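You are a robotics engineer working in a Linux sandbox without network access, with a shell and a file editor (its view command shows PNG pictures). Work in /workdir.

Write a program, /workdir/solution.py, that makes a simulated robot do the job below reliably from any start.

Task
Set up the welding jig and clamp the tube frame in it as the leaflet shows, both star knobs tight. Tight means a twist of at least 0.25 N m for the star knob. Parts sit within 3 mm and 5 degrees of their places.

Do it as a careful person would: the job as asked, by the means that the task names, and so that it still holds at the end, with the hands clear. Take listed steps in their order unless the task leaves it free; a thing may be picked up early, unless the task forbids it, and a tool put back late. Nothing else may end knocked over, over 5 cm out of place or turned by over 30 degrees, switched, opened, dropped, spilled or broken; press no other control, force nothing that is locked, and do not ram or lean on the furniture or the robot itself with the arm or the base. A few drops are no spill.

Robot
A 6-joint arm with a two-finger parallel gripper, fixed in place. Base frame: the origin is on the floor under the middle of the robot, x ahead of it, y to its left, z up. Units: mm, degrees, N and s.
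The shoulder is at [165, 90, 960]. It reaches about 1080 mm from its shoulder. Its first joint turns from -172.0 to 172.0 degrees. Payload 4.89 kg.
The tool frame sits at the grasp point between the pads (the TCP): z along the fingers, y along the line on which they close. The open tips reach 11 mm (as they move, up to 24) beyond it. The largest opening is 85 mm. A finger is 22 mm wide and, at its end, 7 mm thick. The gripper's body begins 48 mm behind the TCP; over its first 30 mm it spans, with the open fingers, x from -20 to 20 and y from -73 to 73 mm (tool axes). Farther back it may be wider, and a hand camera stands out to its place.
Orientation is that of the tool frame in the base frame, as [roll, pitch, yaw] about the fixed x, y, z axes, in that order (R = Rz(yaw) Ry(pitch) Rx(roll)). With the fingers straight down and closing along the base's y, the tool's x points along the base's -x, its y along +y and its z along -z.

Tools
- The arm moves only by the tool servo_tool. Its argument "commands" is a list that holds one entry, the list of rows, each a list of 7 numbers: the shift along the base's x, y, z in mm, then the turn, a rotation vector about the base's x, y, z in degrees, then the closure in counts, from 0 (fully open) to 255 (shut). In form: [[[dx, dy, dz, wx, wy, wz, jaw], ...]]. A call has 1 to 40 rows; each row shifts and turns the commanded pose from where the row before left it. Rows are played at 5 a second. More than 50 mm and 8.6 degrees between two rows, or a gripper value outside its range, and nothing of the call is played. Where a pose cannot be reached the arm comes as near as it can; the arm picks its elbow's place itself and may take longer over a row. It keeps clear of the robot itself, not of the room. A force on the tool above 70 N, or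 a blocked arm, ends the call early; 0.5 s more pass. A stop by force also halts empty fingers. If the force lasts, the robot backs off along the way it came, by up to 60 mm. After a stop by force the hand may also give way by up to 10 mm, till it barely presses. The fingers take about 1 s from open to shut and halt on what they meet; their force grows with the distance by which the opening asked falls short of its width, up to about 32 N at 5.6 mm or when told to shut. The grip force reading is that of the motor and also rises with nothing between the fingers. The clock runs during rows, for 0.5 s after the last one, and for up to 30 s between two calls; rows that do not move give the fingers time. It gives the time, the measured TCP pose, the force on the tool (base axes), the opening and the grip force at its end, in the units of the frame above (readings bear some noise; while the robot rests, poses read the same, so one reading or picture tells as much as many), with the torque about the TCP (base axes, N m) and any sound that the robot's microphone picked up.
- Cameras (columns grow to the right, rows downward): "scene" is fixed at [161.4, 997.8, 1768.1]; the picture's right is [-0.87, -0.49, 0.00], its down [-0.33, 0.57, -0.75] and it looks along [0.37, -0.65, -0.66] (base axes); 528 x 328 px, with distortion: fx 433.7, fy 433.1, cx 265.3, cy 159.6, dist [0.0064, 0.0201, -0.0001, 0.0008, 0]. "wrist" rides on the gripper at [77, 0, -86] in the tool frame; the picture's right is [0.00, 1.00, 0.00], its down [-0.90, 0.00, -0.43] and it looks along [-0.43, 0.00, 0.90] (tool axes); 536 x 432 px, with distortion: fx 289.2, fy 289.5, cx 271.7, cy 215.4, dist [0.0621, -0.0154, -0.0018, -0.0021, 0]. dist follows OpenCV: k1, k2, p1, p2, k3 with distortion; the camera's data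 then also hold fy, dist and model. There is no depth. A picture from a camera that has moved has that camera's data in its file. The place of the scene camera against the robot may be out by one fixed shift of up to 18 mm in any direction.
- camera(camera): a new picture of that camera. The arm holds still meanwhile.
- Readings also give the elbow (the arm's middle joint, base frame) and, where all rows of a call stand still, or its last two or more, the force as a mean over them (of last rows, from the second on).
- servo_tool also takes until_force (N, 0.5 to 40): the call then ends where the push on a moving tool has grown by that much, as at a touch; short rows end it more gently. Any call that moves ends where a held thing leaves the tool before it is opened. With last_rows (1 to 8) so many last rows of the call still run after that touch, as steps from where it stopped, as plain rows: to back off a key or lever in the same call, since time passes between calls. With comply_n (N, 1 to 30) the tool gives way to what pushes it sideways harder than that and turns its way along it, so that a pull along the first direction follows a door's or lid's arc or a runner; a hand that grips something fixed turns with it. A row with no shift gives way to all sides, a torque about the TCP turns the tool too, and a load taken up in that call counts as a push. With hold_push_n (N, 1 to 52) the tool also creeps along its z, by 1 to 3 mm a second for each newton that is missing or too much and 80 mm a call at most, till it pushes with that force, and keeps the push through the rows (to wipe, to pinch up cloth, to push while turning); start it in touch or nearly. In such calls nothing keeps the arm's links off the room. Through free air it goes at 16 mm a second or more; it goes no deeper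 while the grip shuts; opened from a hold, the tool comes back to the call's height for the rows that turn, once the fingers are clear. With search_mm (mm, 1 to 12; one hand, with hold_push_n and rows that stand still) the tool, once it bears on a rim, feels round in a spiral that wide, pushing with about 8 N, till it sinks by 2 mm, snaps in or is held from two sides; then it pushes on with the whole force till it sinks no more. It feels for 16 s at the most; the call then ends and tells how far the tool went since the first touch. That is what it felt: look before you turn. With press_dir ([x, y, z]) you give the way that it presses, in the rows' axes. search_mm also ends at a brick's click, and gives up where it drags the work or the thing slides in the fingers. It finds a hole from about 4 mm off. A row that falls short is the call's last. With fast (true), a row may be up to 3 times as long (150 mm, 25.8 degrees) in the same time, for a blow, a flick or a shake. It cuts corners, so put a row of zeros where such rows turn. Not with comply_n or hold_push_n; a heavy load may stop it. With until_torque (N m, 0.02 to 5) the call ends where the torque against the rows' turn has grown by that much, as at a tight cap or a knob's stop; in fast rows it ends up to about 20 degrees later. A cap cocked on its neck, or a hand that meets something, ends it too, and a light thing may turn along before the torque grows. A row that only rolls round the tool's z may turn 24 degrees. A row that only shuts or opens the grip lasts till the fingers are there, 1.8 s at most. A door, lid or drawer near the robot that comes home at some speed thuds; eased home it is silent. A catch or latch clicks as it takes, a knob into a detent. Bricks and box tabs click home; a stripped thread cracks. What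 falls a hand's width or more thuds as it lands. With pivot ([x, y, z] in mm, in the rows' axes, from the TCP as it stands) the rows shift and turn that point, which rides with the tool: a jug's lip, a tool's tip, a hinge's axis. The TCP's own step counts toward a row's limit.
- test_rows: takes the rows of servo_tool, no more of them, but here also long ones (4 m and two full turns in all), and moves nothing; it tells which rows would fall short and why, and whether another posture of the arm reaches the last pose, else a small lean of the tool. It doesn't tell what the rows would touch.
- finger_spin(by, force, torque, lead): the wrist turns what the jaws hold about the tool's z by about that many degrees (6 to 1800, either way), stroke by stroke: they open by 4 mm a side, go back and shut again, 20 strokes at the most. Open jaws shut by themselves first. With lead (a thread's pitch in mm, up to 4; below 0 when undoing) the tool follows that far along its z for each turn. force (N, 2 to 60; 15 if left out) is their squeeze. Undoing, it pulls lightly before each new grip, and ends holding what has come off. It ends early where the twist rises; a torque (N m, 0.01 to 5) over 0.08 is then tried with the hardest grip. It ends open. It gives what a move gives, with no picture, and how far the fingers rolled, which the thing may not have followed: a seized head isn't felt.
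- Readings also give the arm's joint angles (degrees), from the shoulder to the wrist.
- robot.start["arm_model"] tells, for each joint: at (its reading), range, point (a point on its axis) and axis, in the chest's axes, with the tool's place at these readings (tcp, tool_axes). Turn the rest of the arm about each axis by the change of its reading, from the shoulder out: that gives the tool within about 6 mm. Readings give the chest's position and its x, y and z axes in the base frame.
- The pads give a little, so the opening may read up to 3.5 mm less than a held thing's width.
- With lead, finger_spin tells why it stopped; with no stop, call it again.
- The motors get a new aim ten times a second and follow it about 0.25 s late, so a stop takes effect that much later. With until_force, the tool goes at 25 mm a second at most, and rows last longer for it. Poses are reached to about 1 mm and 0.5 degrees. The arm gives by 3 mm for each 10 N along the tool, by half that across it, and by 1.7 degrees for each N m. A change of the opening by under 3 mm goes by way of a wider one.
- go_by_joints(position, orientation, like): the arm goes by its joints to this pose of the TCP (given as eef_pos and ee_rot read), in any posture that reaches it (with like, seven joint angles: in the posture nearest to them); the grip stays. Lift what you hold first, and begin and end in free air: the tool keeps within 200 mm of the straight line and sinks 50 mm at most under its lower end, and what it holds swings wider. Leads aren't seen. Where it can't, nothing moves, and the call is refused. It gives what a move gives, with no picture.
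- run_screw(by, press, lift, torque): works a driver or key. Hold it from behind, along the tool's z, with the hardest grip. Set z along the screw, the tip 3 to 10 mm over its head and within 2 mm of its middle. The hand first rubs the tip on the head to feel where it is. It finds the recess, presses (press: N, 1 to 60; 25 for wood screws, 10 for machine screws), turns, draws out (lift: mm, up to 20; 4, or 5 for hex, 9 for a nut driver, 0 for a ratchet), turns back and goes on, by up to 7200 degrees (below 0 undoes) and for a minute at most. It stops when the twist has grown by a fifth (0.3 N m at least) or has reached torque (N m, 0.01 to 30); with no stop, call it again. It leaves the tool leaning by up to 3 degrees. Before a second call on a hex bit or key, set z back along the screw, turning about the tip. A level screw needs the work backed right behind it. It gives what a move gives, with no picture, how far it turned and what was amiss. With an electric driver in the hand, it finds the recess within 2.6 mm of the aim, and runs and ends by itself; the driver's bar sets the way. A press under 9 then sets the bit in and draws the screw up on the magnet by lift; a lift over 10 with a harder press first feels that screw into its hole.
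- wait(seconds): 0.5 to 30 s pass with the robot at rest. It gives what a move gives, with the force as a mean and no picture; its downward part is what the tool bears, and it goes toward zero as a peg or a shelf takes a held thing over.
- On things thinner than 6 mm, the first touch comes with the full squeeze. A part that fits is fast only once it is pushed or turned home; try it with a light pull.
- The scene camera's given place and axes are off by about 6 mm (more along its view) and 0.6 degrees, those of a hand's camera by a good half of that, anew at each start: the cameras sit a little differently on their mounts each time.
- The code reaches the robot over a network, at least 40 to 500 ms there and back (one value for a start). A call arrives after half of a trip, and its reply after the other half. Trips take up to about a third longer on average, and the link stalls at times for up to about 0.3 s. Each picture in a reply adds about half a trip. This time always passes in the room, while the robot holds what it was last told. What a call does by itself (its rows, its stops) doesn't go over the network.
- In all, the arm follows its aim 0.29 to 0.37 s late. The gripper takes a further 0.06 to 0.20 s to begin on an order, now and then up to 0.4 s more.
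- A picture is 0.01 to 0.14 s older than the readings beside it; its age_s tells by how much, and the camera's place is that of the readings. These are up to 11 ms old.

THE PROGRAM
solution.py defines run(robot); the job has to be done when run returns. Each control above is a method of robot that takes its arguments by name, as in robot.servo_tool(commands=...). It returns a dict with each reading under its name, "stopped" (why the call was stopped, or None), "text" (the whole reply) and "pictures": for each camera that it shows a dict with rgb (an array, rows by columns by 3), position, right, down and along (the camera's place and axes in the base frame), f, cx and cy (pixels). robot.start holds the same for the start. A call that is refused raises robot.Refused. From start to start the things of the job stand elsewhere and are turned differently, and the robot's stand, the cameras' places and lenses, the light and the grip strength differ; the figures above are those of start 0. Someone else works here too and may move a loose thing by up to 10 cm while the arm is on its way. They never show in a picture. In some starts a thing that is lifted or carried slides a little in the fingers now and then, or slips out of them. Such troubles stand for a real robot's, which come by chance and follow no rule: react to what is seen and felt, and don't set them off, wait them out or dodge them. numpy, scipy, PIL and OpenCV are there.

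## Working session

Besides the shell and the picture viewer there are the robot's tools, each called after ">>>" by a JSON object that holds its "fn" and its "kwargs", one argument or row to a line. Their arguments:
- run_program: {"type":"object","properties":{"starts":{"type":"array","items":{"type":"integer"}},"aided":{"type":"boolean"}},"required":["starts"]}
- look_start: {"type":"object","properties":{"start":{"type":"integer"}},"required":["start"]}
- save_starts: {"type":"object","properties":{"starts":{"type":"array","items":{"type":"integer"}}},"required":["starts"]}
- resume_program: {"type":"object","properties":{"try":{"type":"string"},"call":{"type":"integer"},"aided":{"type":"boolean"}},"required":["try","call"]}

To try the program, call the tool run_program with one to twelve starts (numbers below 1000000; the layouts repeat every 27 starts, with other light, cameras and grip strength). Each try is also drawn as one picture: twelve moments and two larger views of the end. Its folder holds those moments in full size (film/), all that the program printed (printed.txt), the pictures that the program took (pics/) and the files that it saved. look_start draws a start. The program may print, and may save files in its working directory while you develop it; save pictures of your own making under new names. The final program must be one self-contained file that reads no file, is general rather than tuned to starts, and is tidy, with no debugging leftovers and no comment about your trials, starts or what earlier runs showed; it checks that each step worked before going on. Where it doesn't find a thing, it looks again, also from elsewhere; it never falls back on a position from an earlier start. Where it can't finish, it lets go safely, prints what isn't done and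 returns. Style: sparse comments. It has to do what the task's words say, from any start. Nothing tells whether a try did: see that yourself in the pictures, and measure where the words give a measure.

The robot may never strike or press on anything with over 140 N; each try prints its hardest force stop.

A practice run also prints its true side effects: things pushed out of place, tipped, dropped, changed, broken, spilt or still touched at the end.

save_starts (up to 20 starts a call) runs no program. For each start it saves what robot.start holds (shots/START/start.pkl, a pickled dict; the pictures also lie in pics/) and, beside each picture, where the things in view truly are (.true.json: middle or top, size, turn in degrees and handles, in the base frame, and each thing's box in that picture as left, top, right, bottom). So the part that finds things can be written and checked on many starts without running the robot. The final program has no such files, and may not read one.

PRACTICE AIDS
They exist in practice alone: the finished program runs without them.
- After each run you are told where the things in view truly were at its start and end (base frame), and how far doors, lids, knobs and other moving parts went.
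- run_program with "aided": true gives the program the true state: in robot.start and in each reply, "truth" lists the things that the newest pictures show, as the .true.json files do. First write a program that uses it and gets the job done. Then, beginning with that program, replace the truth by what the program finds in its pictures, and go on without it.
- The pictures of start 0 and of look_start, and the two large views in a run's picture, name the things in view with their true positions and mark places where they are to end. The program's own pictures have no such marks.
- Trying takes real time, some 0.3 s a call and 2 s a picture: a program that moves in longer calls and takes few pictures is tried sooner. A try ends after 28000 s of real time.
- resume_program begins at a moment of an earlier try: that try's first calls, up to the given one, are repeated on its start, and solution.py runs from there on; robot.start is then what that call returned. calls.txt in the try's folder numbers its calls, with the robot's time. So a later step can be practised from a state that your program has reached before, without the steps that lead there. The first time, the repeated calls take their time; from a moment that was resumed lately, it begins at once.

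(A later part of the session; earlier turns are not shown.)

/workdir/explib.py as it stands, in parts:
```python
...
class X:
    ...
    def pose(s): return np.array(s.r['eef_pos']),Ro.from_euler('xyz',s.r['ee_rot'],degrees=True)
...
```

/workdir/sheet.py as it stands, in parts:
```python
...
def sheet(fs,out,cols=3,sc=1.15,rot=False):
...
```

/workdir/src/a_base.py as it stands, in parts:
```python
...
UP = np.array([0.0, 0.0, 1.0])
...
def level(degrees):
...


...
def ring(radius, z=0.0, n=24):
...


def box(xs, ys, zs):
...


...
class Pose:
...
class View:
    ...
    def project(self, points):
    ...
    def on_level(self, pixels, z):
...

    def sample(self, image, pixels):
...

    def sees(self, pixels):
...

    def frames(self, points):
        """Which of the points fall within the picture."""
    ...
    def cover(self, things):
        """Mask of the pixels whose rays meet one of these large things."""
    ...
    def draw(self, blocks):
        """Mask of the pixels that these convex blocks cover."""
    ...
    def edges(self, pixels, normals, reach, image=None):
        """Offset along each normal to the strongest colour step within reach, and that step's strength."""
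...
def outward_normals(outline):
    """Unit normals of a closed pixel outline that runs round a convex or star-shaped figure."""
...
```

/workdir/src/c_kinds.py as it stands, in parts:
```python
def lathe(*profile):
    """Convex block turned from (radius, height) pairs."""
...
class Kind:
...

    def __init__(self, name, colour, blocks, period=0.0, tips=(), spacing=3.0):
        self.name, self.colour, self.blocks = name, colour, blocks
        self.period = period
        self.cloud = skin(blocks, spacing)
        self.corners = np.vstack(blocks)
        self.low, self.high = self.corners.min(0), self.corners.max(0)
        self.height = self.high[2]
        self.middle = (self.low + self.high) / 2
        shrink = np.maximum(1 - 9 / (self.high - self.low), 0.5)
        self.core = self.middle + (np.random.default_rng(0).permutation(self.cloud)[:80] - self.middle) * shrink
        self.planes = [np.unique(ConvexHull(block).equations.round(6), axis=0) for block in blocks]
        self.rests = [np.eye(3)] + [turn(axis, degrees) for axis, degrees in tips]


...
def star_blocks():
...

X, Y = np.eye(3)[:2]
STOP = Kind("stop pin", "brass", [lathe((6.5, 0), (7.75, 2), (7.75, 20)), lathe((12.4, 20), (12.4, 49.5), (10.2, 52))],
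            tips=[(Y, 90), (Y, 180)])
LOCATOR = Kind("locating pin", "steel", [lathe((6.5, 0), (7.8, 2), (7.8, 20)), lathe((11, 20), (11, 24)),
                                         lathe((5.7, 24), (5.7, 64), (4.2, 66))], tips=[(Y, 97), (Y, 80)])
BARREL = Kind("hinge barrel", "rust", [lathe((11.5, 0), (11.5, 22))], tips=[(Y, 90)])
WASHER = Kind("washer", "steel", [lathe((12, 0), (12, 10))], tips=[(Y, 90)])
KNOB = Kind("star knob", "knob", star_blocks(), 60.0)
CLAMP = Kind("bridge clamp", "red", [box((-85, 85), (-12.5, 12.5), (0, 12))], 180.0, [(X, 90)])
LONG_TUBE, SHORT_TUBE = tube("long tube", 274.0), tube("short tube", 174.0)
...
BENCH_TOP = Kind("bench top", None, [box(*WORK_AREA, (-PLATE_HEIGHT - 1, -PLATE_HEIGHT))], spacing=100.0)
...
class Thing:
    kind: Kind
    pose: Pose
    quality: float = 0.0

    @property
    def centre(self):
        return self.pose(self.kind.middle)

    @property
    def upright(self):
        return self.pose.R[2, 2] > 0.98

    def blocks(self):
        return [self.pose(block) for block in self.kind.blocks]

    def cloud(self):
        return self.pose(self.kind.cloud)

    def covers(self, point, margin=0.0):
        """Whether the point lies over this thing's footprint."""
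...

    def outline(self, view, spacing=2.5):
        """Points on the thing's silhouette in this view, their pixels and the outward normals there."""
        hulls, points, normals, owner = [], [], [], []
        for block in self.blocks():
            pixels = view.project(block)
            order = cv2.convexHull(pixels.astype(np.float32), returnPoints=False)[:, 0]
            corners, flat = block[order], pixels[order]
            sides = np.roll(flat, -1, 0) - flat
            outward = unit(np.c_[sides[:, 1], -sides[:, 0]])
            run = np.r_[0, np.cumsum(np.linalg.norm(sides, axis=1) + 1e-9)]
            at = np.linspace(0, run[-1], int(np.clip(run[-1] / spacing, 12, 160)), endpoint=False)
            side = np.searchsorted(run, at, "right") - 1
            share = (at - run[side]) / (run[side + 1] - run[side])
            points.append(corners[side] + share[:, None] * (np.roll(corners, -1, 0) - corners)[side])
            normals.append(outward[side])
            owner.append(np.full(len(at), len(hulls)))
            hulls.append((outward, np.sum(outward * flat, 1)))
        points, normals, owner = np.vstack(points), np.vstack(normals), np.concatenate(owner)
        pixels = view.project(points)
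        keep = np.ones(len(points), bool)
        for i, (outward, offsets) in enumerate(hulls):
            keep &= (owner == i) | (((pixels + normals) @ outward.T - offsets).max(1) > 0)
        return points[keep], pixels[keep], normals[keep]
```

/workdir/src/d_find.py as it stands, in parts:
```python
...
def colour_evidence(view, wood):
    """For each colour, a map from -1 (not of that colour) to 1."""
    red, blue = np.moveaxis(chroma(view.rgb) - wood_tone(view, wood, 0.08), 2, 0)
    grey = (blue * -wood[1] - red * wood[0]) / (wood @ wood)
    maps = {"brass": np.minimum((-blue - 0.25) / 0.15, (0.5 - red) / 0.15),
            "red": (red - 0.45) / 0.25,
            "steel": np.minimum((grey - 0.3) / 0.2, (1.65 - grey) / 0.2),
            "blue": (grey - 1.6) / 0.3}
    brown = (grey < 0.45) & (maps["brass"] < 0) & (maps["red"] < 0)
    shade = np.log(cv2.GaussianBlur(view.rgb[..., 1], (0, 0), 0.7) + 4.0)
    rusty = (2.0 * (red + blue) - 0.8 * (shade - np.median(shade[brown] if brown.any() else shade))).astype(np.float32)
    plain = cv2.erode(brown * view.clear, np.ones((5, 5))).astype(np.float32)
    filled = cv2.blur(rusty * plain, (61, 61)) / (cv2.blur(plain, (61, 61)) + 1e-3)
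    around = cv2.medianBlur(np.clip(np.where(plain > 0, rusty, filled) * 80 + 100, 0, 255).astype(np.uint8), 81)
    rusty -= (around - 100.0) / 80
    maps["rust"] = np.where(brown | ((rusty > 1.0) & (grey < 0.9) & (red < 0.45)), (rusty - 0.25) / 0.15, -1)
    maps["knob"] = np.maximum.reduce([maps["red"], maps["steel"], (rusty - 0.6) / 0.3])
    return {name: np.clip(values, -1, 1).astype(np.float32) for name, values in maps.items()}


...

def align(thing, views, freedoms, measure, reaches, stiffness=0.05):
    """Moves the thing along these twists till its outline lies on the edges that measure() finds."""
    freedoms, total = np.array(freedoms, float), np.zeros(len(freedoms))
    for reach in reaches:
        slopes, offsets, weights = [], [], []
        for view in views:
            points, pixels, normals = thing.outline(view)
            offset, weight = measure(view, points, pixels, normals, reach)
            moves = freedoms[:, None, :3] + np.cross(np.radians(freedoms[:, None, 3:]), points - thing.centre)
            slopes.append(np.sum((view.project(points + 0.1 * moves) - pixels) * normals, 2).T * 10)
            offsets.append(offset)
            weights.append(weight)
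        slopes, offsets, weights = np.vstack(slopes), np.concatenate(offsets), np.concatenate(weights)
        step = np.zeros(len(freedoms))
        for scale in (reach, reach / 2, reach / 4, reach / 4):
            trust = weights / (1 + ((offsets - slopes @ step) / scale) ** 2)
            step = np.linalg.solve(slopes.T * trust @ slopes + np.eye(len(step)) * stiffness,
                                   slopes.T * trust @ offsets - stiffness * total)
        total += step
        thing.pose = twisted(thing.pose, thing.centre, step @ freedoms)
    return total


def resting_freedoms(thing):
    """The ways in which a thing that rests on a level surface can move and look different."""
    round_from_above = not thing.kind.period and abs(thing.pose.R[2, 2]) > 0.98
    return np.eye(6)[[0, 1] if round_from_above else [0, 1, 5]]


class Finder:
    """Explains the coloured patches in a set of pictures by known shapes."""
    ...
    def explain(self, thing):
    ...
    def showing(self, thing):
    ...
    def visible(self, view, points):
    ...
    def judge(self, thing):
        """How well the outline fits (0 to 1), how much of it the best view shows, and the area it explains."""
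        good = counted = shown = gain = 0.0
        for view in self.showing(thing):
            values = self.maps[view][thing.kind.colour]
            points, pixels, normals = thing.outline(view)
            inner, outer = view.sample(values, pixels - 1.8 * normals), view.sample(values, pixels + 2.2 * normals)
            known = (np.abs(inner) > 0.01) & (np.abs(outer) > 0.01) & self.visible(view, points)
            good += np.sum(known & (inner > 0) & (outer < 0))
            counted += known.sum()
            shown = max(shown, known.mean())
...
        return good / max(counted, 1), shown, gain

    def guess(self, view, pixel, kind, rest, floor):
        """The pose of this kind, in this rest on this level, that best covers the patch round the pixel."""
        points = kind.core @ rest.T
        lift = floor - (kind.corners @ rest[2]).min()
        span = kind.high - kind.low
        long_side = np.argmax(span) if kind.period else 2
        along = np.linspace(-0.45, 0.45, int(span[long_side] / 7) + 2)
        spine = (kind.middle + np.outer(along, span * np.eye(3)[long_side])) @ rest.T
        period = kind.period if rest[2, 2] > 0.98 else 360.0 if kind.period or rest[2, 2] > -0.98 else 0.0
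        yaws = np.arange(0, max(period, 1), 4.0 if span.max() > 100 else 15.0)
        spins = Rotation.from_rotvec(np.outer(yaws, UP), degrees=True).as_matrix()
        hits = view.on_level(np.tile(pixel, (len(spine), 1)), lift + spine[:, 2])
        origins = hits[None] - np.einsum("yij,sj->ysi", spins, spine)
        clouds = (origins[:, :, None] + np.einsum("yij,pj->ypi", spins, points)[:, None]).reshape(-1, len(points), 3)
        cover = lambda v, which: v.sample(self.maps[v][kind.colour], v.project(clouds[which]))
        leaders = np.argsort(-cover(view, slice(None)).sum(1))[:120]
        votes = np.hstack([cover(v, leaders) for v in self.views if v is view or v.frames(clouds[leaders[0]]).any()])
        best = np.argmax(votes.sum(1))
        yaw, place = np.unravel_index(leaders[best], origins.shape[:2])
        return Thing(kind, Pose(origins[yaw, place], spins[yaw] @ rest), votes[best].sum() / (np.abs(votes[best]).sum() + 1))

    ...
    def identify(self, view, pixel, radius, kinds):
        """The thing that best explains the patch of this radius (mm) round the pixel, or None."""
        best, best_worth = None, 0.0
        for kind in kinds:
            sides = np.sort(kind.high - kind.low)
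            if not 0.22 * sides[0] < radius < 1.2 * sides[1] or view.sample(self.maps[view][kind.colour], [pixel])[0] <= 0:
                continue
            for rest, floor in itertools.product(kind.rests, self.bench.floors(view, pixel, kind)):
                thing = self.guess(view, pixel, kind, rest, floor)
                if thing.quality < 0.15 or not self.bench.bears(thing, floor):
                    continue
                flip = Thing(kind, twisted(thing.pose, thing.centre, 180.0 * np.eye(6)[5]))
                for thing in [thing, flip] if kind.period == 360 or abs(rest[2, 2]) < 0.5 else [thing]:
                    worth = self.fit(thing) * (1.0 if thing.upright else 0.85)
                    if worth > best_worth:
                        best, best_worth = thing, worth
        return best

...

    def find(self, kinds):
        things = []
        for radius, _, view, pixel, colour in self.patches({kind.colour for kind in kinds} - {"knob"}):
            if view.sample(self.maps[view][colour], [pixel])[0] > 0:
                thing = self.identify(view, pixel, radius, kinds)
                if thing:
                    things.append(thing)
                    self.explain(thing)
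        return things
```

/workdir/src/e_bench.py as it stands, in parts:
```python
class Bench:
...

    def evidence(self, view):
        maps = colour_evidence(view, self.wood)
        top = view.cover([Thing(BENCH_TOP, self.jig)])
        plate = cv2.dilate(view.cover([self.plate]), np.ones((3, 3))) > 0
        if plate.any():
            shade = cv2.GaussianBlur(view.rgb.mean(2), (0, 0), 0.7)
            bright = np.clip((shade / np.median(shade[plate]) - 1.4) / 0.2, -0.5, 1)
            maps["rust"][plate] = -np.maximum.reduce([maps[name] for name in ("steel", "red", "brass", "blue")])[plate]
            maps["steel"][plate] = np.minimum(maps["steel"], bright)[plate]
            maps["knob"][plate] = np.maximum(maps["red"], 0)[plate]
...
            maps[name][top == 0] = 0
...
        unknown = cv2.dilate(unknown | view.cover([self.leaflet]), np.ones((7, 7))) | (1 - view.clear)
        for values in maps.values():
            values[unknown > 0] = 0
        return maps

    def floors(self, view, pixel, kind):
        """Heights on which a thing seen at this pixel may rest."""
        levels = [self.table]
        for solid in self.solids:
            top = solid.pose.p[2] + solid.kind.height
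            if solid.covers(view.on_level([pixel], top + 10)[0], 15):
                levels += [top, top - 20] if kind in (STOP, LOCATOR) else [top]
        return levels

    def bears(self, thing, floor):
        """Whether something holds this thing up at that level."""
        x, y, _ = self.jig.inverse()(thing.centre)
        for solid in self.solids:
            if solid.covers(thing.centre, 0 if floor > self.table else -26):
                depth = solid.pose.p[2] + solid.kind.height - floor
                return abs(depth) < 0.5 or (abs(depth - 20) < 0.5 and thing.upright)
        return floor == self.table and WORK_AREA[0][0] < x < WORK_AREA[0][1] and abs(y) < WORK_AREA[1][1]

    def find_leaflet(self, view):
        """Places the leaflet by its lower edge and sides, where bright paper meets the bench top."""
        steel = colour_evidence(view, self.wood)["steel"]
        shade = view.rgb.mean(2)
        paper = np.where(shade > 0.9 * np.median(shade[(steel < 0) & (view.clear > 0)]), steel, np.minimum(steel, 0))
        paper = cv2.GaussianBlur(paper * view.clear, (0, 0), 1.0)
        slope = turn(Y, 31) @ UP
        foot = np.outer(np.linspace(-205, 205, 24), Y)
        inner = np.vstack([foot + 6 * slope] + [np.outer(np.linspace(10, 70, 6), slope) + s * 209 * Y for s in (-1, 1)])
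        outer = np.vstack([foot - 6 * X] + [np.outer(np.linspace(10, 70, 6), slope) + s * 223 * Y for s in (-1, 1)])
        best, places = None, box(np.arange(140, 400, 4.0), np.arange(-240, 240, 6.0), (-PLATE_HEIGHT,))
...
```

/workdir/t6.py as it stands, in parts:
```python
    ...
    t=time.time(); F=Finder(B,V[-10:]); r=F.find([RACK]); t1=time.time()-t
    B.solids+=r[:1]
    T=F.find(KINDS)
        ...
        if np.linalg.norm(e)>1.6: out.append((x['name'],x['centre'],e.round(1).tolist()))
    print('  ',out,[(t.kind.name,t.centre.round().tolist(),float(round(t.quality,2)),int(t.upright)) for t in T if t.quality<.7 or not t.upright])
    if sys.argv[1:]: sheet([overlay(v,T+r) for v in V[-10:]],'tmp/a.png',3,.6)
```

View /workdir/tmp/a.png

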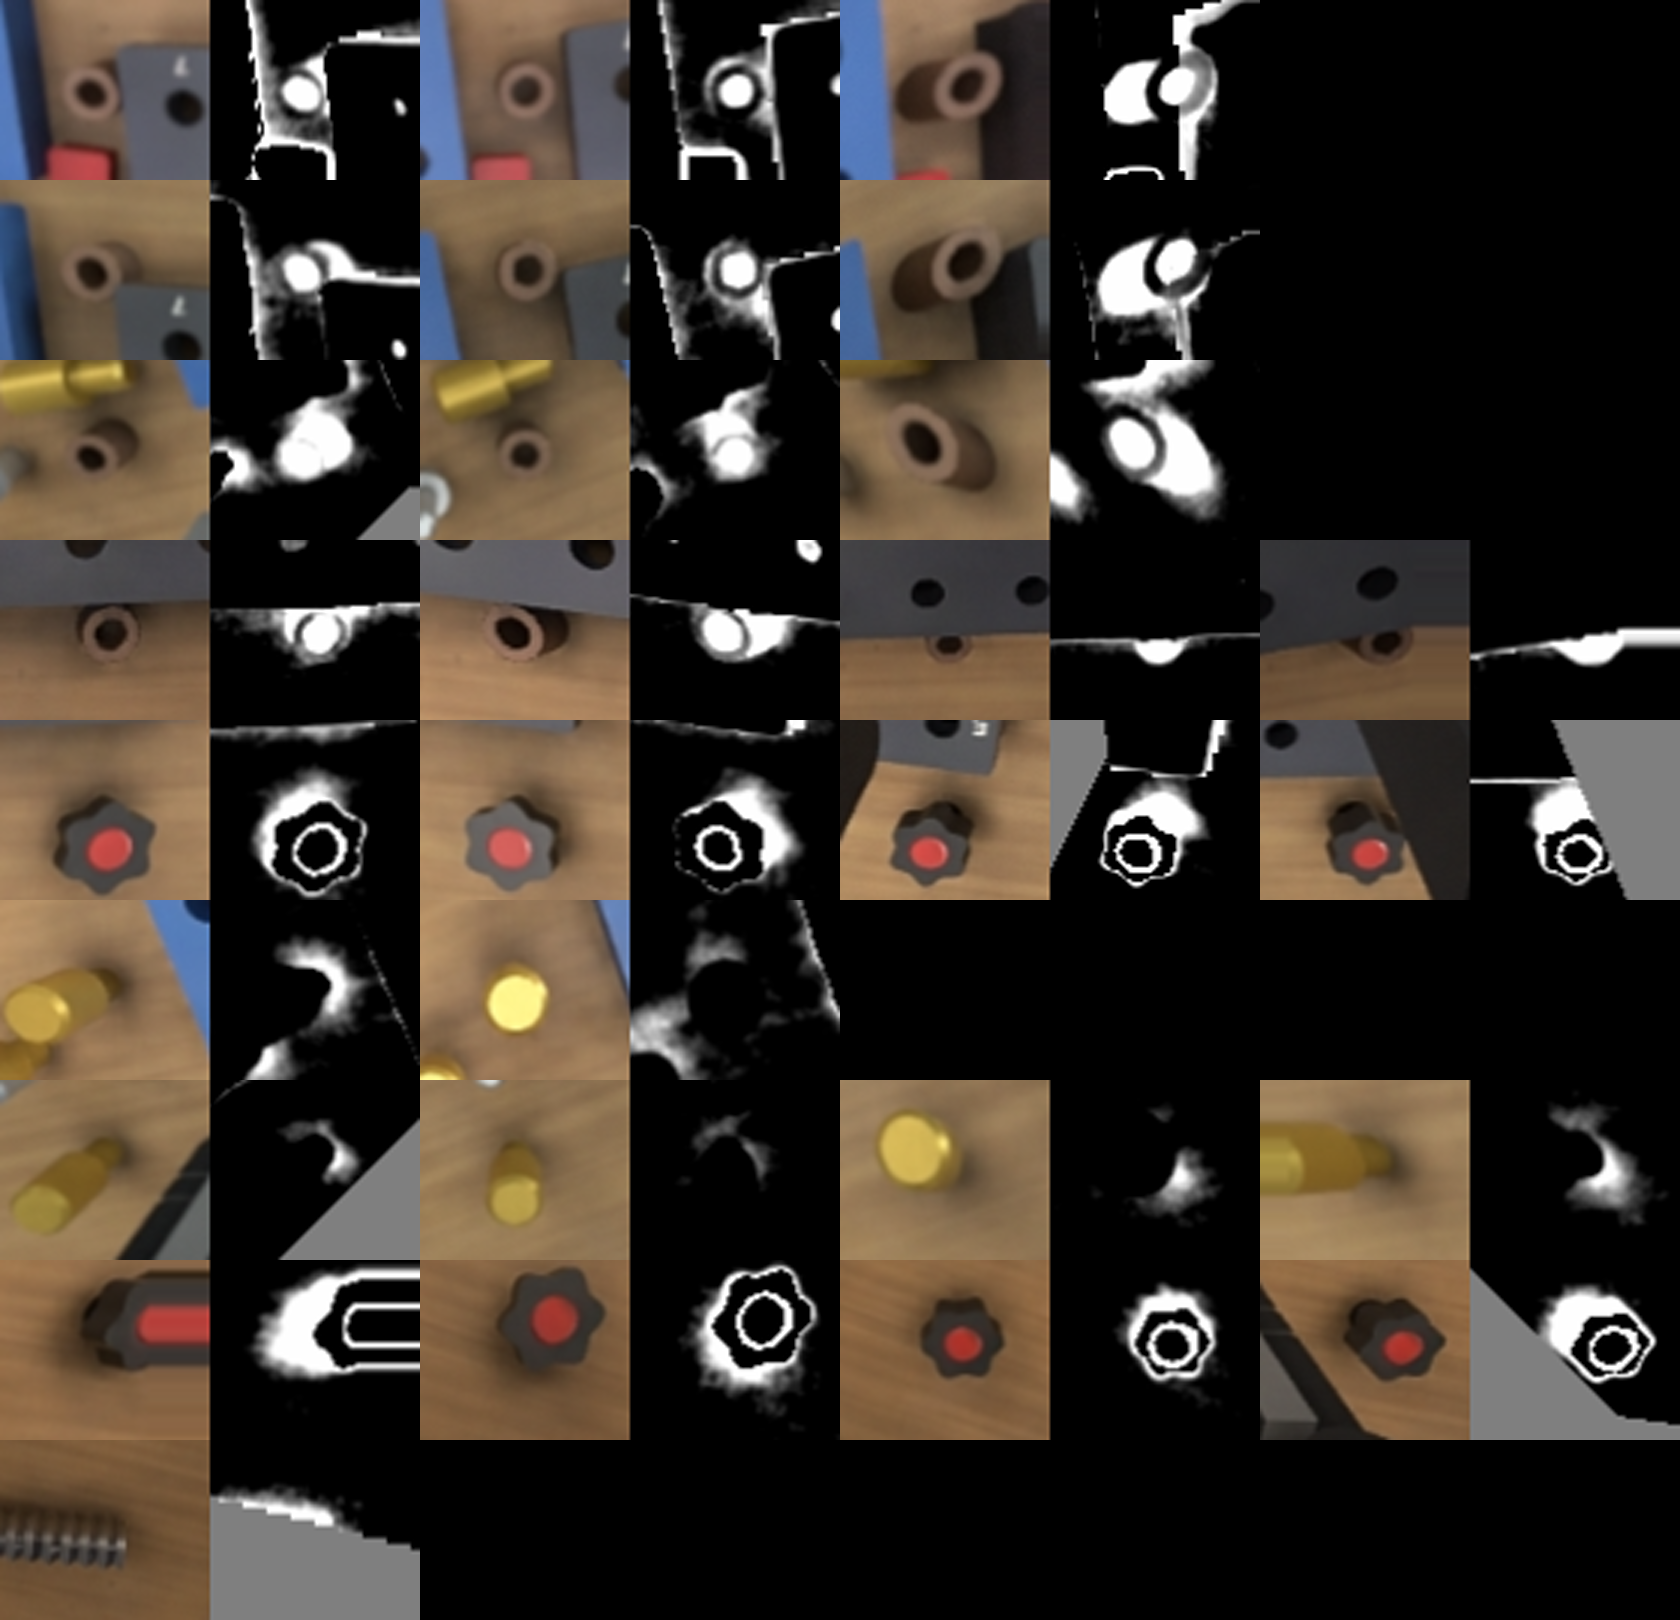

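```bash
cd /workdir; python - <<'E'
s=open('src/c_kinds.py').read()
s=s.replace("period=0.0, tips=(), spacing=3.0):","period=0.0, tips=(), rims=(), spacing=3.0):").replace("self.period = period","self.period, self.rims = period, rims")
s=s.replace("[lathe((11.5, 0), (11.5, 22))], tips=[(Y, 90)])","[lathe((11.5, 0), (11.5, 22))], tips=[(Y, 90)], rims=[(6.25, 22), (11.5, 22)])")
s=s.replace("[lathe((12, 0), (12, 10))], tips=[(Y, 90)])","[lathe((12, 0), (12, 10))], tips=[(Y, 90)], rims=[(5.6, 10)])")
s=s.replace("star_blocks(), 60.0)","star_blocks(), 60.0, rims=[(9, 26.5)])")
s=s.replace("180.0, [(X, 90)])","180.0, [(X, 90)], [(5.6, 12)])")
s=s.replace('''    def outline(self, view, spacing=2.5):''','''    def rims(self, view):
        """Points on the circles of the top face, their pixels and the outward normals there."""
        points = self.pose([ring(radius, z, 36) for radius, z in self.kind.rims])
        pixels = view.project(points)
        return points.reshape(-1, 3), pixels.reshape(-1, 2), outward_normals(pixels).reshape(-1, 2)

    def outline(self, view, spacing=2.5):''')
open('src/c_kinds.py','w').write(s)
s=open('src/d_find.py').read()
s=s.replace("def align(thing, views, freedoms, measure, reaches, stiffness=0.05):","def align(thing, views, freedoms, measure, reaches, stiffness=0.05, contour=Thing.outline):").replace("points, pixels, normals = thing.outline(view)\n            offset, weight","points, pixels, normals = contour(thing, view)\n            offset, weight")
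s=s.replace('''def resting_freedoms''','''def sharp_edges(view, points, pixels, normals, reach):
    offset, strength = view.edges(pixels, normals, reach)
    return offset, np.clip(strength / (0.1 * view.sample(view.rgb, pixels).mean(1) + 2) - 0.3, 0, 1)


def resting_freedoms''')
s=s.replace('''            for rest, floor in itertools.product(kind.rests, self.bench.floors(view, pixel, kind)):''','''            for rest, floor in itertools.product(kind.rests[kind is BARREL:], self.bench.floors(view, pixel, kind)):''')
s=s.replace('''            good += np.sum(known & (inner > 0) & (outer < 0))''','''            crisp = sharp_edges(view, points, pixels, normals, 2.0)[1] > 0.2 if thing.kind is BARREL else True
            good += np.sum(known & (inner > 0) & (outer < 0) & crisp)''')
s=s.replace('''    def find(self, kinds):
        things = []
''','''    def ring_score(self, view, centres):
        """How clearly each centre is a dark bore in a lighter brown ring."""
        shade = np.log(view.rgb.mean(2) + 4.0)
        around = view.project(centres[:, None] + ring(9.0, 0, 12))
        inside = view.sample(shade, view.project(centres[:, None] + ring(3.5, 0, 6))).mean(1)
        brown = np.median(view.sample(self.maps[view]["brown"], around), 1) > 0
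        seen = np.all(view.sees(around), 1)
        return np.where(brown & seen, view.sample(shade, around).min(1) - inside, 0)

    def standing_barrels(self, patches):
        """Barrels on end differ little from the wood, so they are known by their bore."""
        barrels = []
        for _, _, view, pixel, colour in patches:
            for floor in self.bench.floors(view, pixel, BARREL) if colour == "rust" else ():
                centres = view.on_level([pixel], floor + 22) + box(*[np.arange(-12, 12.1, 1.5)] * 2, (0,))
                score = self.ring_score(view, centres)
                barrel = Thing(BARREL, Pose(centres[np.argmax(score)] - 22 * UP), 1.0)
                if score.max() > 0.3 and self.bench.bears(barrel, floor):
                    top = barrel.pose(22 * UP) + box(*[np.arange(-3, 3.1, 1.5)] * 2, (0,))
                    views = [v for v in self.showing(barrel) if self.ring_score(v, top).max() > 0.25]
                    align(barrel, views, resting_freedoms(barrel), sharp_edges, (3, 2), contour=Thing.rims)
                    barrels.append(barrel)
                    self.explain(barrel)
        return barrels

    def find(self, kinds):
        patches = self.patches({kind.colour for kind in kinds} - {"knob"})
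        things = self.standing_barrels(patches) if BARREL in kinds else []
''').replace('''for radius, _, view, pixel, colour in self.patches({kind.colour for kind in kinds} - {"knob"}):''','''for radius, _, view, pixel, colour in sorted(patches, key=lambda patch: patch[4] == "rust"):''')
s=s.replace('''    maps["knob"] = np.maximum.reduce''','''    maps["brown"] = np.minimum(np.where(brown, 1.0, -1.0), (red + 0.06) / 0.04)
    maps["knob"] = np.maximum.reduce''')
open('src/d_find.py','w').write(s)
s=open('src/e_bench.py').read()
s=s.replace('''        for name in ("steel", "knob", "blue", "rust"):''','''        if self.rack:
            maps["rust"][view.cover([self.rack]) > 0] = -1
        for name in ("steel", "knob", "blue", "rust"):''')
open('src/e_bench.py','w').write(s)
s=open('t6.py').read()
s=s.replace("B.solids+=r[:1]","B.solids+=r[:1]; B.rack=r[0]; F=Finder(B,V[-10:])").replace(">1.6",">2.6")
open('t6.py','w').write(s)
E
python t6.py
```

```text
010_start12 1 [-104.4 -319.7  -32. ] 0.93 dict_values([2, 2, 2, 2, 2, 6, 2, 2]) 20 t 2.4 35.7
   [] [('washer', [628.0, -302.0, 745.0], 0.7, 1)]
010_start13 1 [-104.1 -320.2  -32. ] 0.88 dict_values([5, 2, 2, 2, 2, 6, 2, 2]) 23 t 2.5 50.2
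   [] [('hinge barrel', [597.0, -507.0, 752.0], 0.61, 0)]
010_start17 1 [-104.1 -320.2  -32. ] 0.84 dict_values([5, 2, 2, 2, 2, 6, 2, 2]) 23 t 2.6 41.5
   [] [('locating pin', [753.0, -285.0, 750.0], 0.9, 0)]
010_start21 1 [-103.5 -320.2  -32. ] 0.61 dict_values([3, 2, 2, 2, 6, 2, 2, 2]) 21 t 2.3 39.2
   [] [('hinge barrel', [889.0, 218.0, 752.0], 0.63, 0)]
010_start22 1 [-104.6 -319.5  -32. ] 0.9 dict_values([5, 2, 2, 2, 6, 2, 2, 2]) 23 t 2.4 37.3
   [] [('stop pin', [665.0, -2.0, 753.0], 0.97, 0), ('hinge barrel', [233.0, 1099.0, 752.0], 0.7, 0)]
010_start4 1 [-104.4 -319.9  -32. ] 0.91 dict_values([2, 2, 2, 2, 5, 3, 2, 2]) 20 t 1.7 44.9
   [('stop pin', [570.0, -95.0, 768.0], [-103.3, -115.5, -1.9])] [('locating pin', [594.0, -62.0, 775.0], 0.66, 0)]
010_start5 1 [-103.4 -320.2  -32. ] 0.78 dict_values([4, 2, 2, 2, 6, 2, 2, 2]) 22 t 2.2 39.9
   [] [('locating pin', [739.0, -520.0, 750.0], 0.98, 0), ('hinge barrel', [1140.0, 560.0, 752.0], 0.7, 0)]
010_start7 1 [-104.  -320.2  -32. ] 0.65 dict_values([4, 2, 2, 2, 6, 2, 2, 2]) 22 t 4.0 41.7
   [] [('stop pin', [455.0, 122.0, 753.0], 0.84, 0), ('hinge barrel', [169.0, 709.0, 752.0], 0.63, 0), ('hinge barrel', [308.0, 1099.0, 752.0], 0.8, 0)]
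```

```bash
cd /workdir; python - <<'E'
s=open('src/d_find.py').read()
s=s.replace("def find(self, kinds):","def find(self, kinds, thorough=False):")
s=s.replace('''            if view.sample(self.maps[view][colour], [pixel])[0] > 0:
                thing = self.identify(view, pixel, radius, kinds)''','''            if view.sample(self.maps[view][colour], [pixel])[0] > 0 and (thorough or colour != "rust"):
                thing = self.identify(view, pixel, radius, [kind for kind in kinds if kind.colour == colour or kind is KNOB])''')
s=s.replace("barrel = Thing(BARREL, Pose(centres[np.argmax(score)] - 22 * UP), 1.0)","barrel = Thing(BARREL, Pose(centres[np.argmax(score)] - 22 * UP), score.max())")
open('src/d_find.py','w').write(s)
s=open('t6.py').read()
s=s.replace("t.quality<.7","t.quality<.7 or t.kind is BARREL")
open('t6.py','w').write(s)
E
python t6.py 010_start13 010_start17 010_start22 010_start5 010_start7 010_start12 | cut -c1-420;  sed -i 's/B.solids+=r\[:1\]$/B.solids+=r[:1]; B.rack=r[0]; F=Finder(B,V[-10:])/' t7.py; python t7.py 010_start4 570,-95,768 25 | head -20
```

```text
010_start13 1 [-104.1 -320.2  -32. ] 0.88 dict_values([4, 2, 2, 2, 2, 6, 2, 2]) 22 t 2.1 35.5
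   [] [('hinge barrel', [734.0, -546.0, 751.0], 1.2400000095367432, 1), ('hinge barrel', [888.0, -9.0, 751.0], 1.4900000095367432, 1), ('hinge barrel', [856.0, 89.0, 751.0], 0.4099999964237213, 1), ('hinge barrel', [897.0, -239.0, 751.0], 0.3100000023841858, 1)]
010_start17 1 [-104.1 -320.2  -32. ] 0.84 dict_values([5, 2, 2, 2, 2, 6, 2, 2]) 23 t 3.6 33.4
   [] [('hinge barrel', [872.0, -337.0, 751.0], 1.4199999570846558, 1), ('hinge barrel', [572.0, -243.0, 751.0], 1.0700000524520874, 1), ('hinge barrel', [900.0, 129.0, 751.0], 0.4300000071525574, 1), ('hinge barrel', [772.0, -229.0, 783.0], 0.3199999928474426, 1), ('hinge barrel', [641.0, -534.0, 751.0], 0.3199999928474426, 1), ('locating pin', [753.0, -285.0, 750.0], 0.9, 0)]
010_start22 1 [-104.6 -319.5  -32. ] 0.9 dict_values([4, 2, 2, 2, 6, 2, 2, 2]) 22 t 3.5 36.0
   [] [('hinge barrel', [690.0, 23.0, 751.0], 1.690000057220459, 1), ('hinge barrel', [432.0, 166.0, 751.0], 0.47999998927116394, 1), ('hinge barrel', [203.0, 702.0, 751.0], 0.44999998807907104, 1), ('hinge barrel', [300.0, 790.0, 751.0], 0.38999998569488525, 1), ('stop pin', [665.0, -2.0, 753.0], 0.97, 0)]
010_start5 1 [-103.4 -320.2  -32. ] 0.78 dict_values([3, 2, 2, 2, 6, 2, 2, 2]) 21 t 4.1 44.3
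   [] [('hinge barrel', [582.0, -218.0, 751.0], 1.2300000190734863, 1), ('hinge barrel', [889.0, 13.0, 751.0], 1.7100000381469727, 1), ('hinge barrel', [931.0, 318.0, 751.0], 0.4399999976158142, 1), ('locating pin', [739.0, -520.0, 750.0], 0.98, 0)]
010_start7 1 [-104.  -320.2  -32. ] 0.65 dict_values([2, 2, 2, 2, 6, 2, 2, 2]) 20 t 6.7 47.8
   [] [('hinge barrel', [802.0, 411.0, 751.0], 1.6799999475479126, 1), ('hinge barrel', [531.0, 542.0, 751.0], 1.6100000143051147, 1), ('stop pin', [455.0, 122.0, 753.0], 0.84, 0)]
010_start12 1 [-104.4 -319.7  -32. ] 0.93 dict_values([2, 2, 2, 2, 2, 6, 2, 2]) 20 t 4.0 33.7
   [] [('hinge barrel', [1014.0, -173.0, 751.0], 0.9900000095367432, 1), ('hinge barrel', [697.0, -142.0, 751.0], 1.2899999618530273, 1), ('washer', [628.0, -302.0, 745.0], 0.7, 1)]
guess 7 [426. 146.] stop pin True 740.0 [571. -93. 766.] 0.16 True
   fit [567.3 -95.  766.1] [   0.46    0.62 -382.74] 0
guess 7 [426. 146.] stop pin True 762.0 [570. -95. 788.] 0.65 True
   fit [572.3 -93.8 788.1] [   0.33    0.91 -280.85] 0
guess 7 [426. 146.] stop pin True 742.0 [570. -94. 768.] 0.25 True
   fit [567.6 -97.  768.1] [ 3.1000e-01  9.1000e-01 -3.3282e+02] 0
guess 7 [426. 146.] stop pin False 740.0 [578. -90. 753.] -0.31 True
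guess 7 [426. 146.] stop pin False 762.0 [574. -95. 775.] -0.14 True
guess 7 [426. 146.] stop pin False 742.0 [577. -91. 755.] -0.3 False
guess 7 [426. 146.] stop pin False 740.0 [571. -93. 766.] 0.15 True
guess 7 [426. 146.] stop pin False 762.0 [570. -95. 788.] 0.67 True
   fit [568.7 -99.  788.1] [   0.26    1.   -217.02] 0
guess 7 [426. 146.] stop pin False 742.0 [572. -91. 768.] 0.2 False
guess 6 [222. 189.] stop pin True 740.0 [571. -96. 766.] 0.15 True
   fit [567.3 -95.  766.1] [   0.46    0.62 -375.86] 0
guess 6 [222. 189.] stop pin True 762.0 [568. -94. 788.] 0.76 True
   fit [572.1 -93.4 788.1] [   0.32    0.91 -297.67] 0
guess 6 [222. 189.] stop pin True 742.0 [570. -96. 768.] 0.22 True
   fit [567.6 -97.  768.1] [   0.33    0.91 -328.99] 0
guess 6 [222. 189.] stop pin False 740.0 [578. -90. 753.] -0.31 True
```

```bash
cd /workdir; python t8.py "[(4,(570,-95,778))]" brass; cp tmp/a.png tmp/b.png; python t8.py "[(4,(576,-313,773)),(13,(641,329,752))]" steel; python -c "
from sheet import *
sheet(['tmp/b.png','tmp/a.png'],'tmp/a.png',1,1)"
```

```text
(no output)
```

View /workdir/tmp/a.png

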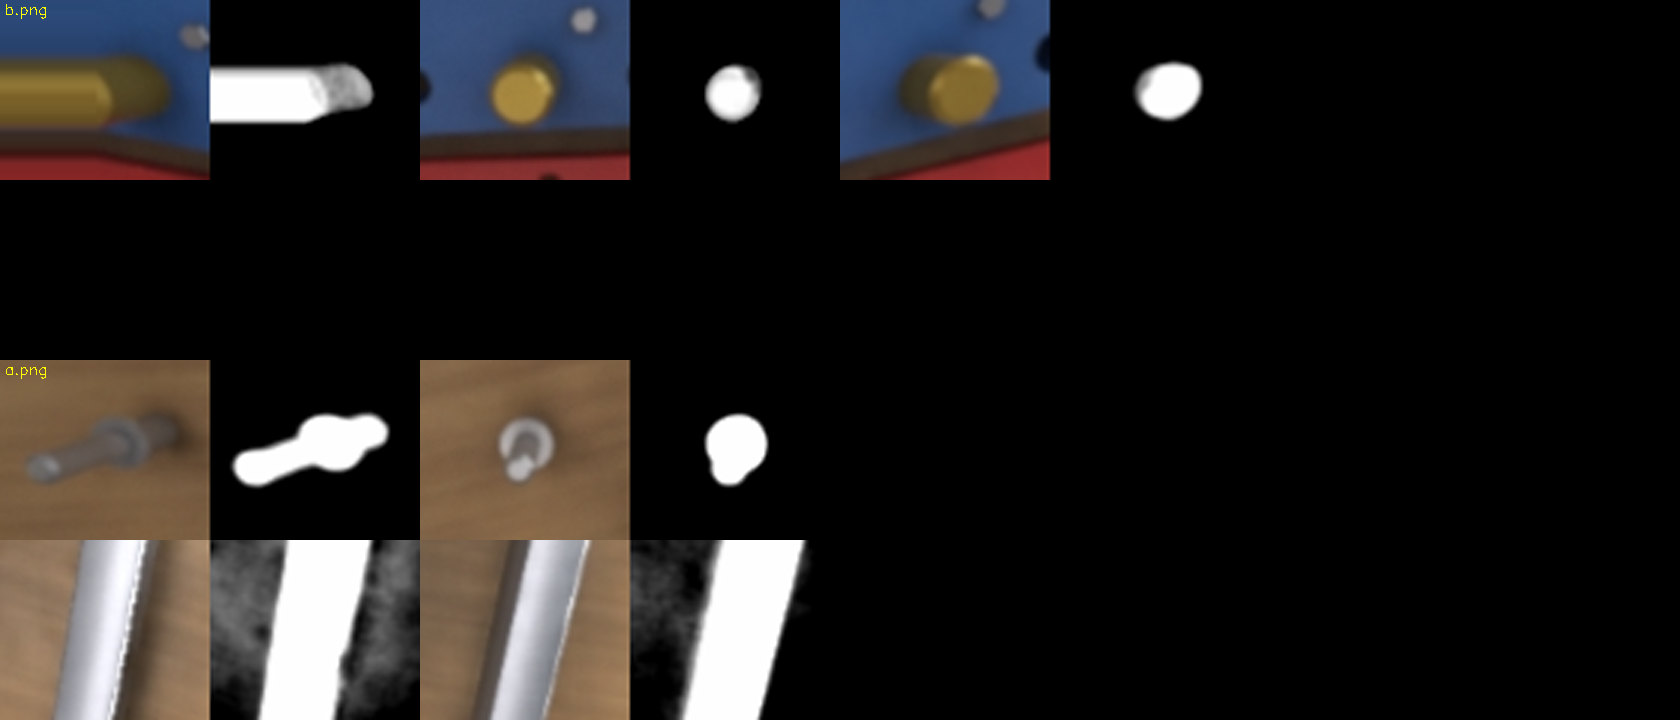

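```bash
cd /workdir; python - <<'E'
s=open('src/d_find.py').read()
s=s.replace('''"""For each colour, a map from -1 (not of that colour) to 1."""''','''"""For each colour, a map that is positive where the picture has that colour."""''')
s=s.replace("return {name: np.clip(values, -1, 1).astype(np.float32) for name, values in maps.items()}","return {name: values.astype(np.float32) for name, values in maps.items()}")
s=s.replace('''            gain += values[view.draw(thing.blocks()) > 0].sum(dtype=float)''','''            core = thing.pose(thing.kind.core)
            gain += np.mean(view.sample(values, view.project(core)) * self.visible(view, core)) * view.draw(thing.blocks()).sum()''')
s=s.replace('''        cover = lambda v, which: v.sample(self.maps[v][kind.colour], v.project(clouds[which]))
''','''        cover = lambda v, which: v.sample(self.maps[v][kind.colour], v.project(clouds[which])) * above
''').replace('''        clouds = (origins''','''        above = points[:, 2] > sunk
        clouds = (origins''').replace("def guess(self, view, pixel, kind, rest, floor):","def guess(self, view, pixel, kind, rest, floor, sunk):")
s=s.replace("points[:, 2] > sunk","points[:, 2] + lift >= floor + sunk").replace("floor - (kind.corners @ rest[2]).min()","floor - sunk - (kind.corners @ rest[2]).min()").replace("points[:, 2] + lift >= floor + sunk","points[:, 2] + lift >= floor")
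s=s.replace('''            for rest, floor in itertools.product(kind.rests[kind is BARREL:], self.bench.floors(view, pixel, kind)):
                thing = self.guess(view, pixel, kind, rest, floor)
''','''            floors = self.bench.floors(view, pixel)
            ways = list(itertools.product(kind.rests[kind is BARREL:], floors, [0.0]))
            if kind in (STOP, LOCATOR):
                ways += [(kind.rests[0], floor, SHANK) for floor in floors[1:]]
            for rest, floor, sunk in ways:
                thing = self.guess(view, pixel, kind, rest, floor, sunk)
''').replace("self.bench.floors(view, pixel, BARREL)","self.bench.floors(view, pixel)")
s=s.replace('''                    views = [v for v in self.showing(barrel) if self.ring_score(v, top).max() > 0.25]
                    align(barrel, views, resting_freedoms(barrel), sharp_edges, (3, 2), contour=Thing.rims)
                    barrels.append(barrel)
                    self.explain(barrel)''','''                    scores = {v: self.ring_score(v, top).max() for v in self.showing(barrel)}
                    if max(scores.values(), default=0) > 0.6:
                        views = [v for v in scores if scores[v] > 0.3]
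                        align(barrel, views, resting_freedoms(barrel), sharp_edges, (3, 2), contour=Thing.rims)
                        barrels.append(barrel)
                        self.explain(barrel)''').replace("- 22 * UP), score.max())","- 22 * UP), 1.0)")
s=s.replace("brown = np.median(view.sample(self.maps[view][\"brown\"], around), 1) > 0","brown = np.mean(view.sample(self.maps[view][\"brown\"], around) > 0, 1) > 0.7")
open('src/d_find.py','w').write(s)
s=open('src/c_kinds.py').read()
s=s.replace("X, Y = np.eye(3)[:2]","X, Y = np.eye(3)[:2]\nSHANK = 20.0")
open('src/c_kinds.py','w').write(s)
s=open('src/e_bench.py').read()
a=s.index('    def evidence'); b=s.index('    def find_leaflet')
s=s[:a]+'''    def evidence(self, view):
        """For each colour, a map from -1 (surely not such a part) to 1, with 0 where the picture can't tell."""
        maps = colour_evidence(view, self.wood)
        plate = view.cover([self.plate])
        on_plate = cv2.dilate(plate, np.ones((3, 3))) > 0
        if on_plate.any():
            shade = cv2.GaussianBlur(view.rgb.mean(2), (0, 0), 0.7)
            bright = np.clip((shade / np.median(shade[on_plate]) - 1.4) / 0.2, -0.5, 1)
            maps["rust"][on_plate] = -np.maximum.reduce([maps[name] for name in ("steel", "red", "brass", "blue")])[on_plate]
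            maps["steel"][on_plate] = np.minimum(maps["steel"], bright)[on_plate]
            maps["knob"][on_plate] = np.maximum(maps["red"], 0)[on_plate]
            maps["brass"] += cv2.erode(plate, np.ones((5, 5)))
        if self.rack:
            rack = view.cover([self.rack])
            maps["rust"][rack > 0] = -1
            maps["brass"] += 2 * cv2.erode(rack, np.ones((5, 5)))
        off_bench = view.cover([Thing(BENCH_TOP, self.jig)]) == 0
        for name in ("steel", "knob", "blue", "rust"):
            maps[name][off_bench] = 0
        unknown = view.draw([stud.blocks()[0] for stud in self.studs if view.frames(stud.cloud()).any()])
        unknown = cv2.dilate(unknown | view.cover([self.leaflet]), np.ones((7, 7))) | (1 - view.clear)
        return {name: np.clip(values, -1, 1) * (1 - unknown) for name, values in maps.items()}

    def floors(self, view, pixel):
        """Heights on which a thing seen at this pixel may rest, the bench top first."""
        return [self.table] + [solid.top for solid in self.solids if solid.covers(view.on_level([pixel], solid.top + 10)[0], 15)]

    def bears(self, thing, floor):
        """Whether something holds this thing up at that level."""
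        for solid in self.solids:
            if solid.covers(thing.centre, 0 if floor > self.table else -26):
                return floor == solid.top
        return floor == self.table and Thing(BENCH_TOP, self.jig).covers(thing.centre)

'''+s[b:]
s=s.replace('steel = colour_evidence(view, self.wood)["steel"]','steel = np.clip(colour_evidence(view, self.wood)["steel"], -1, 1)')
open('src/e_bench.py','w').write(s)
s=open('src/c_kinds.py').read()
s=s.replace('''    @property
    def upright''','''    @property
    def top(self):
        return self.pose(self.kind.corners)[:, 2].max()

    @property
    def upright''')
open('src/c_kinds.py','w').write(s)
s=open('t6.py').read()
s=s.replace(" or t.kind is BARREL","")
open('t6.py','w').write(s)
E
python t6.py | cut -c1-420; python -m cProfile -s cumtime t6.py 010_start4 | head -40 | cut -c1-150
```

```text
010_start12 1 [-104.4 -319.7  -32. ] 0.93 dict_values([2, 2, 2, 2, 2, 6, 2, 2]) 20 t 2.2 31.5
   [] [('washer', [628.0, -302.0, 745.0], 0.7, 1)]
010_start13 1 [-104.1 -320.2  -32. ] 0.88 dict_values([2, 2, 2, 2, 2, 6, 2, 2]) 20 t 2.2 36.1
   [] []
010_start17 1 [-104.1 -320.2  -32. ] 0.84 dict_values([2, 2, 2, 2, 2, 6, 2, 2]) 20 t 2.1 31.7
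   [('locating pin', [754.0, -283.0, 750.0], [-1.8, -3.2, 3.5])] [('locating pin', [752.0, -286.0, 754.0], 0.67, 0)]
010_start21 1 [-103.5 -320.2  -32. ] 0.61 dict_values([2, 2, 2, 2, 6, 2, 2, 2]) 20 t 2.1 32.4
   [] []
010_start22 1 [-104.6 -319.5  -32. ] 0.9 dict_values([2, 2, 2, 2, 6, 2, 2, 2]) 20 t 2.3 31.1
   [] [('stop pin', [665.0, -2.0, 753.0], 0.97, 0)]
010_start4 1 [-104.4 -319.9  -32. ] 0.91 dict_values([2, 2, 2, 2, 6, 2, 3, 2]) 21 t 1.9 36.9
   [] [('washer', [594.0, -60.0, 752.0], 0.8, 0)]
010_start5 1 [-103.4 -320.2  -32. ] 0.78 dict_values([2, 2, 2, 2, 6, 2, 2, 2]) 20 t 1.8 32.1
   [] [('locating pin', [739.0, -520.0, 750.0], 0.98, 0)]
010_start7 1 [-104.  -320.2  -32. ] 0.65 dict_values([2, 2, 2, 2, 6, 2, 2, 2]) 20 t 3.8 36.5
   [] [('stop pin', [455.0, 122.0, 753.0], 0.84, 0)]
010_start4 1 [-104.4 -319.9  -32. ] 0.91 dict_values([2, 2, 2, 2, 6, 2, 3, 2]) 21 t 2.6 47.9
   [] [('washer', [594.0, -60.0, 752.0], 0.8, 0)]
         4411798 function calls (4394001 primitive calls) in 51.000 seconds

   Ordered by: cumulative time

   ncalls  tottime  percall  cumtime  percall filename:lineno(function)
    536/1    0.011    0.000   51.017   51.017 {built-in method builtins.exec}
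        1    0.001    0.001   51.017   51.017 t6.py:1(<module>)
        2    0.003    0.001   43.496   21.748 d_find.py:222(find)
       89    0.036    0.000   39.421    0.443 d_find.py:157(identify)
      975    2.312    0.002   23.661    0.024 d_find.py:128(guess)
    36028   17.029    0.000   20.942    0.001 a_base.py:133(project)
     4888    0.453    0.000   17.416    0.004 d_find.py:143(<lambda>)
      169    0.006    0.000   15.523    0.092 d_find.py:150(fit)
      171    0.443    0.003   11.654    0.068 d_find.py:44(align)
     3908    1.627    0.000    7.736    0.002 c_kinds.py:116(outline)
        2    0.013    0.007    4.421    2.211 d_find.py:81(__init__)
       20    0.123    0.006    4.408    0.220 e_bench.py:14(evidence)
   116855    4.290    0.000    4.290    0.000 {method 'reduce' of 'numpy.ufunc' objects}
     9196    2.028    0.000    3.812    0.000 c_kinds.py:98(hides)
      169    0.093    0.001    3.534    0.021 d_find.py:112(judge)
     3056    0.759    0.000    3.477    0.001 d_find.py:100(measure)
        1    0.021    0.021    3.156    3.156 d_find.py:204(standing_barrels)
    12655    0.488    0.000    3.039    0.000 a_base.py:163(frames)
       70    0.091    0.001    2.774    0.040 a_base.py:175(cover)
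      331    0.239    0.001    2.762    0.008 d_find.py:195(ring_score)
   119502    0.446    0.000    2.757    0.000 fromnumeric.py:2241(clip)
   145102    0.250    0.000    2.704    0.000 fromnumeric.py:51(_wrapfunc)
    12483    0.137    0.000    2.683    0.000 a_base.py:154(sample)
       72    0.007    0.000    2.427    0.034 __init__.py:1(<module>)
    12483    2.136    0.000    2.136    0.000 {remap}
    649/1    0.007    0.000    2.070    2.070 <frozen importlib._bootstrap>:1349(_find_and_load)
    647/1    0.005    0.000    2.070    2.070 <frozen importlib._bootstrap>:1304(_find_and_load_unlocked)
    620/1    0.004    0.000    2.070    2.070 <frozen importlib._bootstrap>:911(_load_unlocked)
    507/1    0.003    0.000    2.070    2.070 <frozen importlib._bootstrap_external>:1017(exec_module)
   1529/3    0.003    0.000    2.069    0.690 <frozen importlib._bootstrap>:480(_call_with_frames_removed)
        1    0.001    0.001    2.069    2.069 dev.py:1(<module>)
     4574    0.084    0.000    2.057    0.000 d_find.py:96(visible)
     2641    0.220    0.000    2.053    0.001 _methods.py:117(_mean)
```

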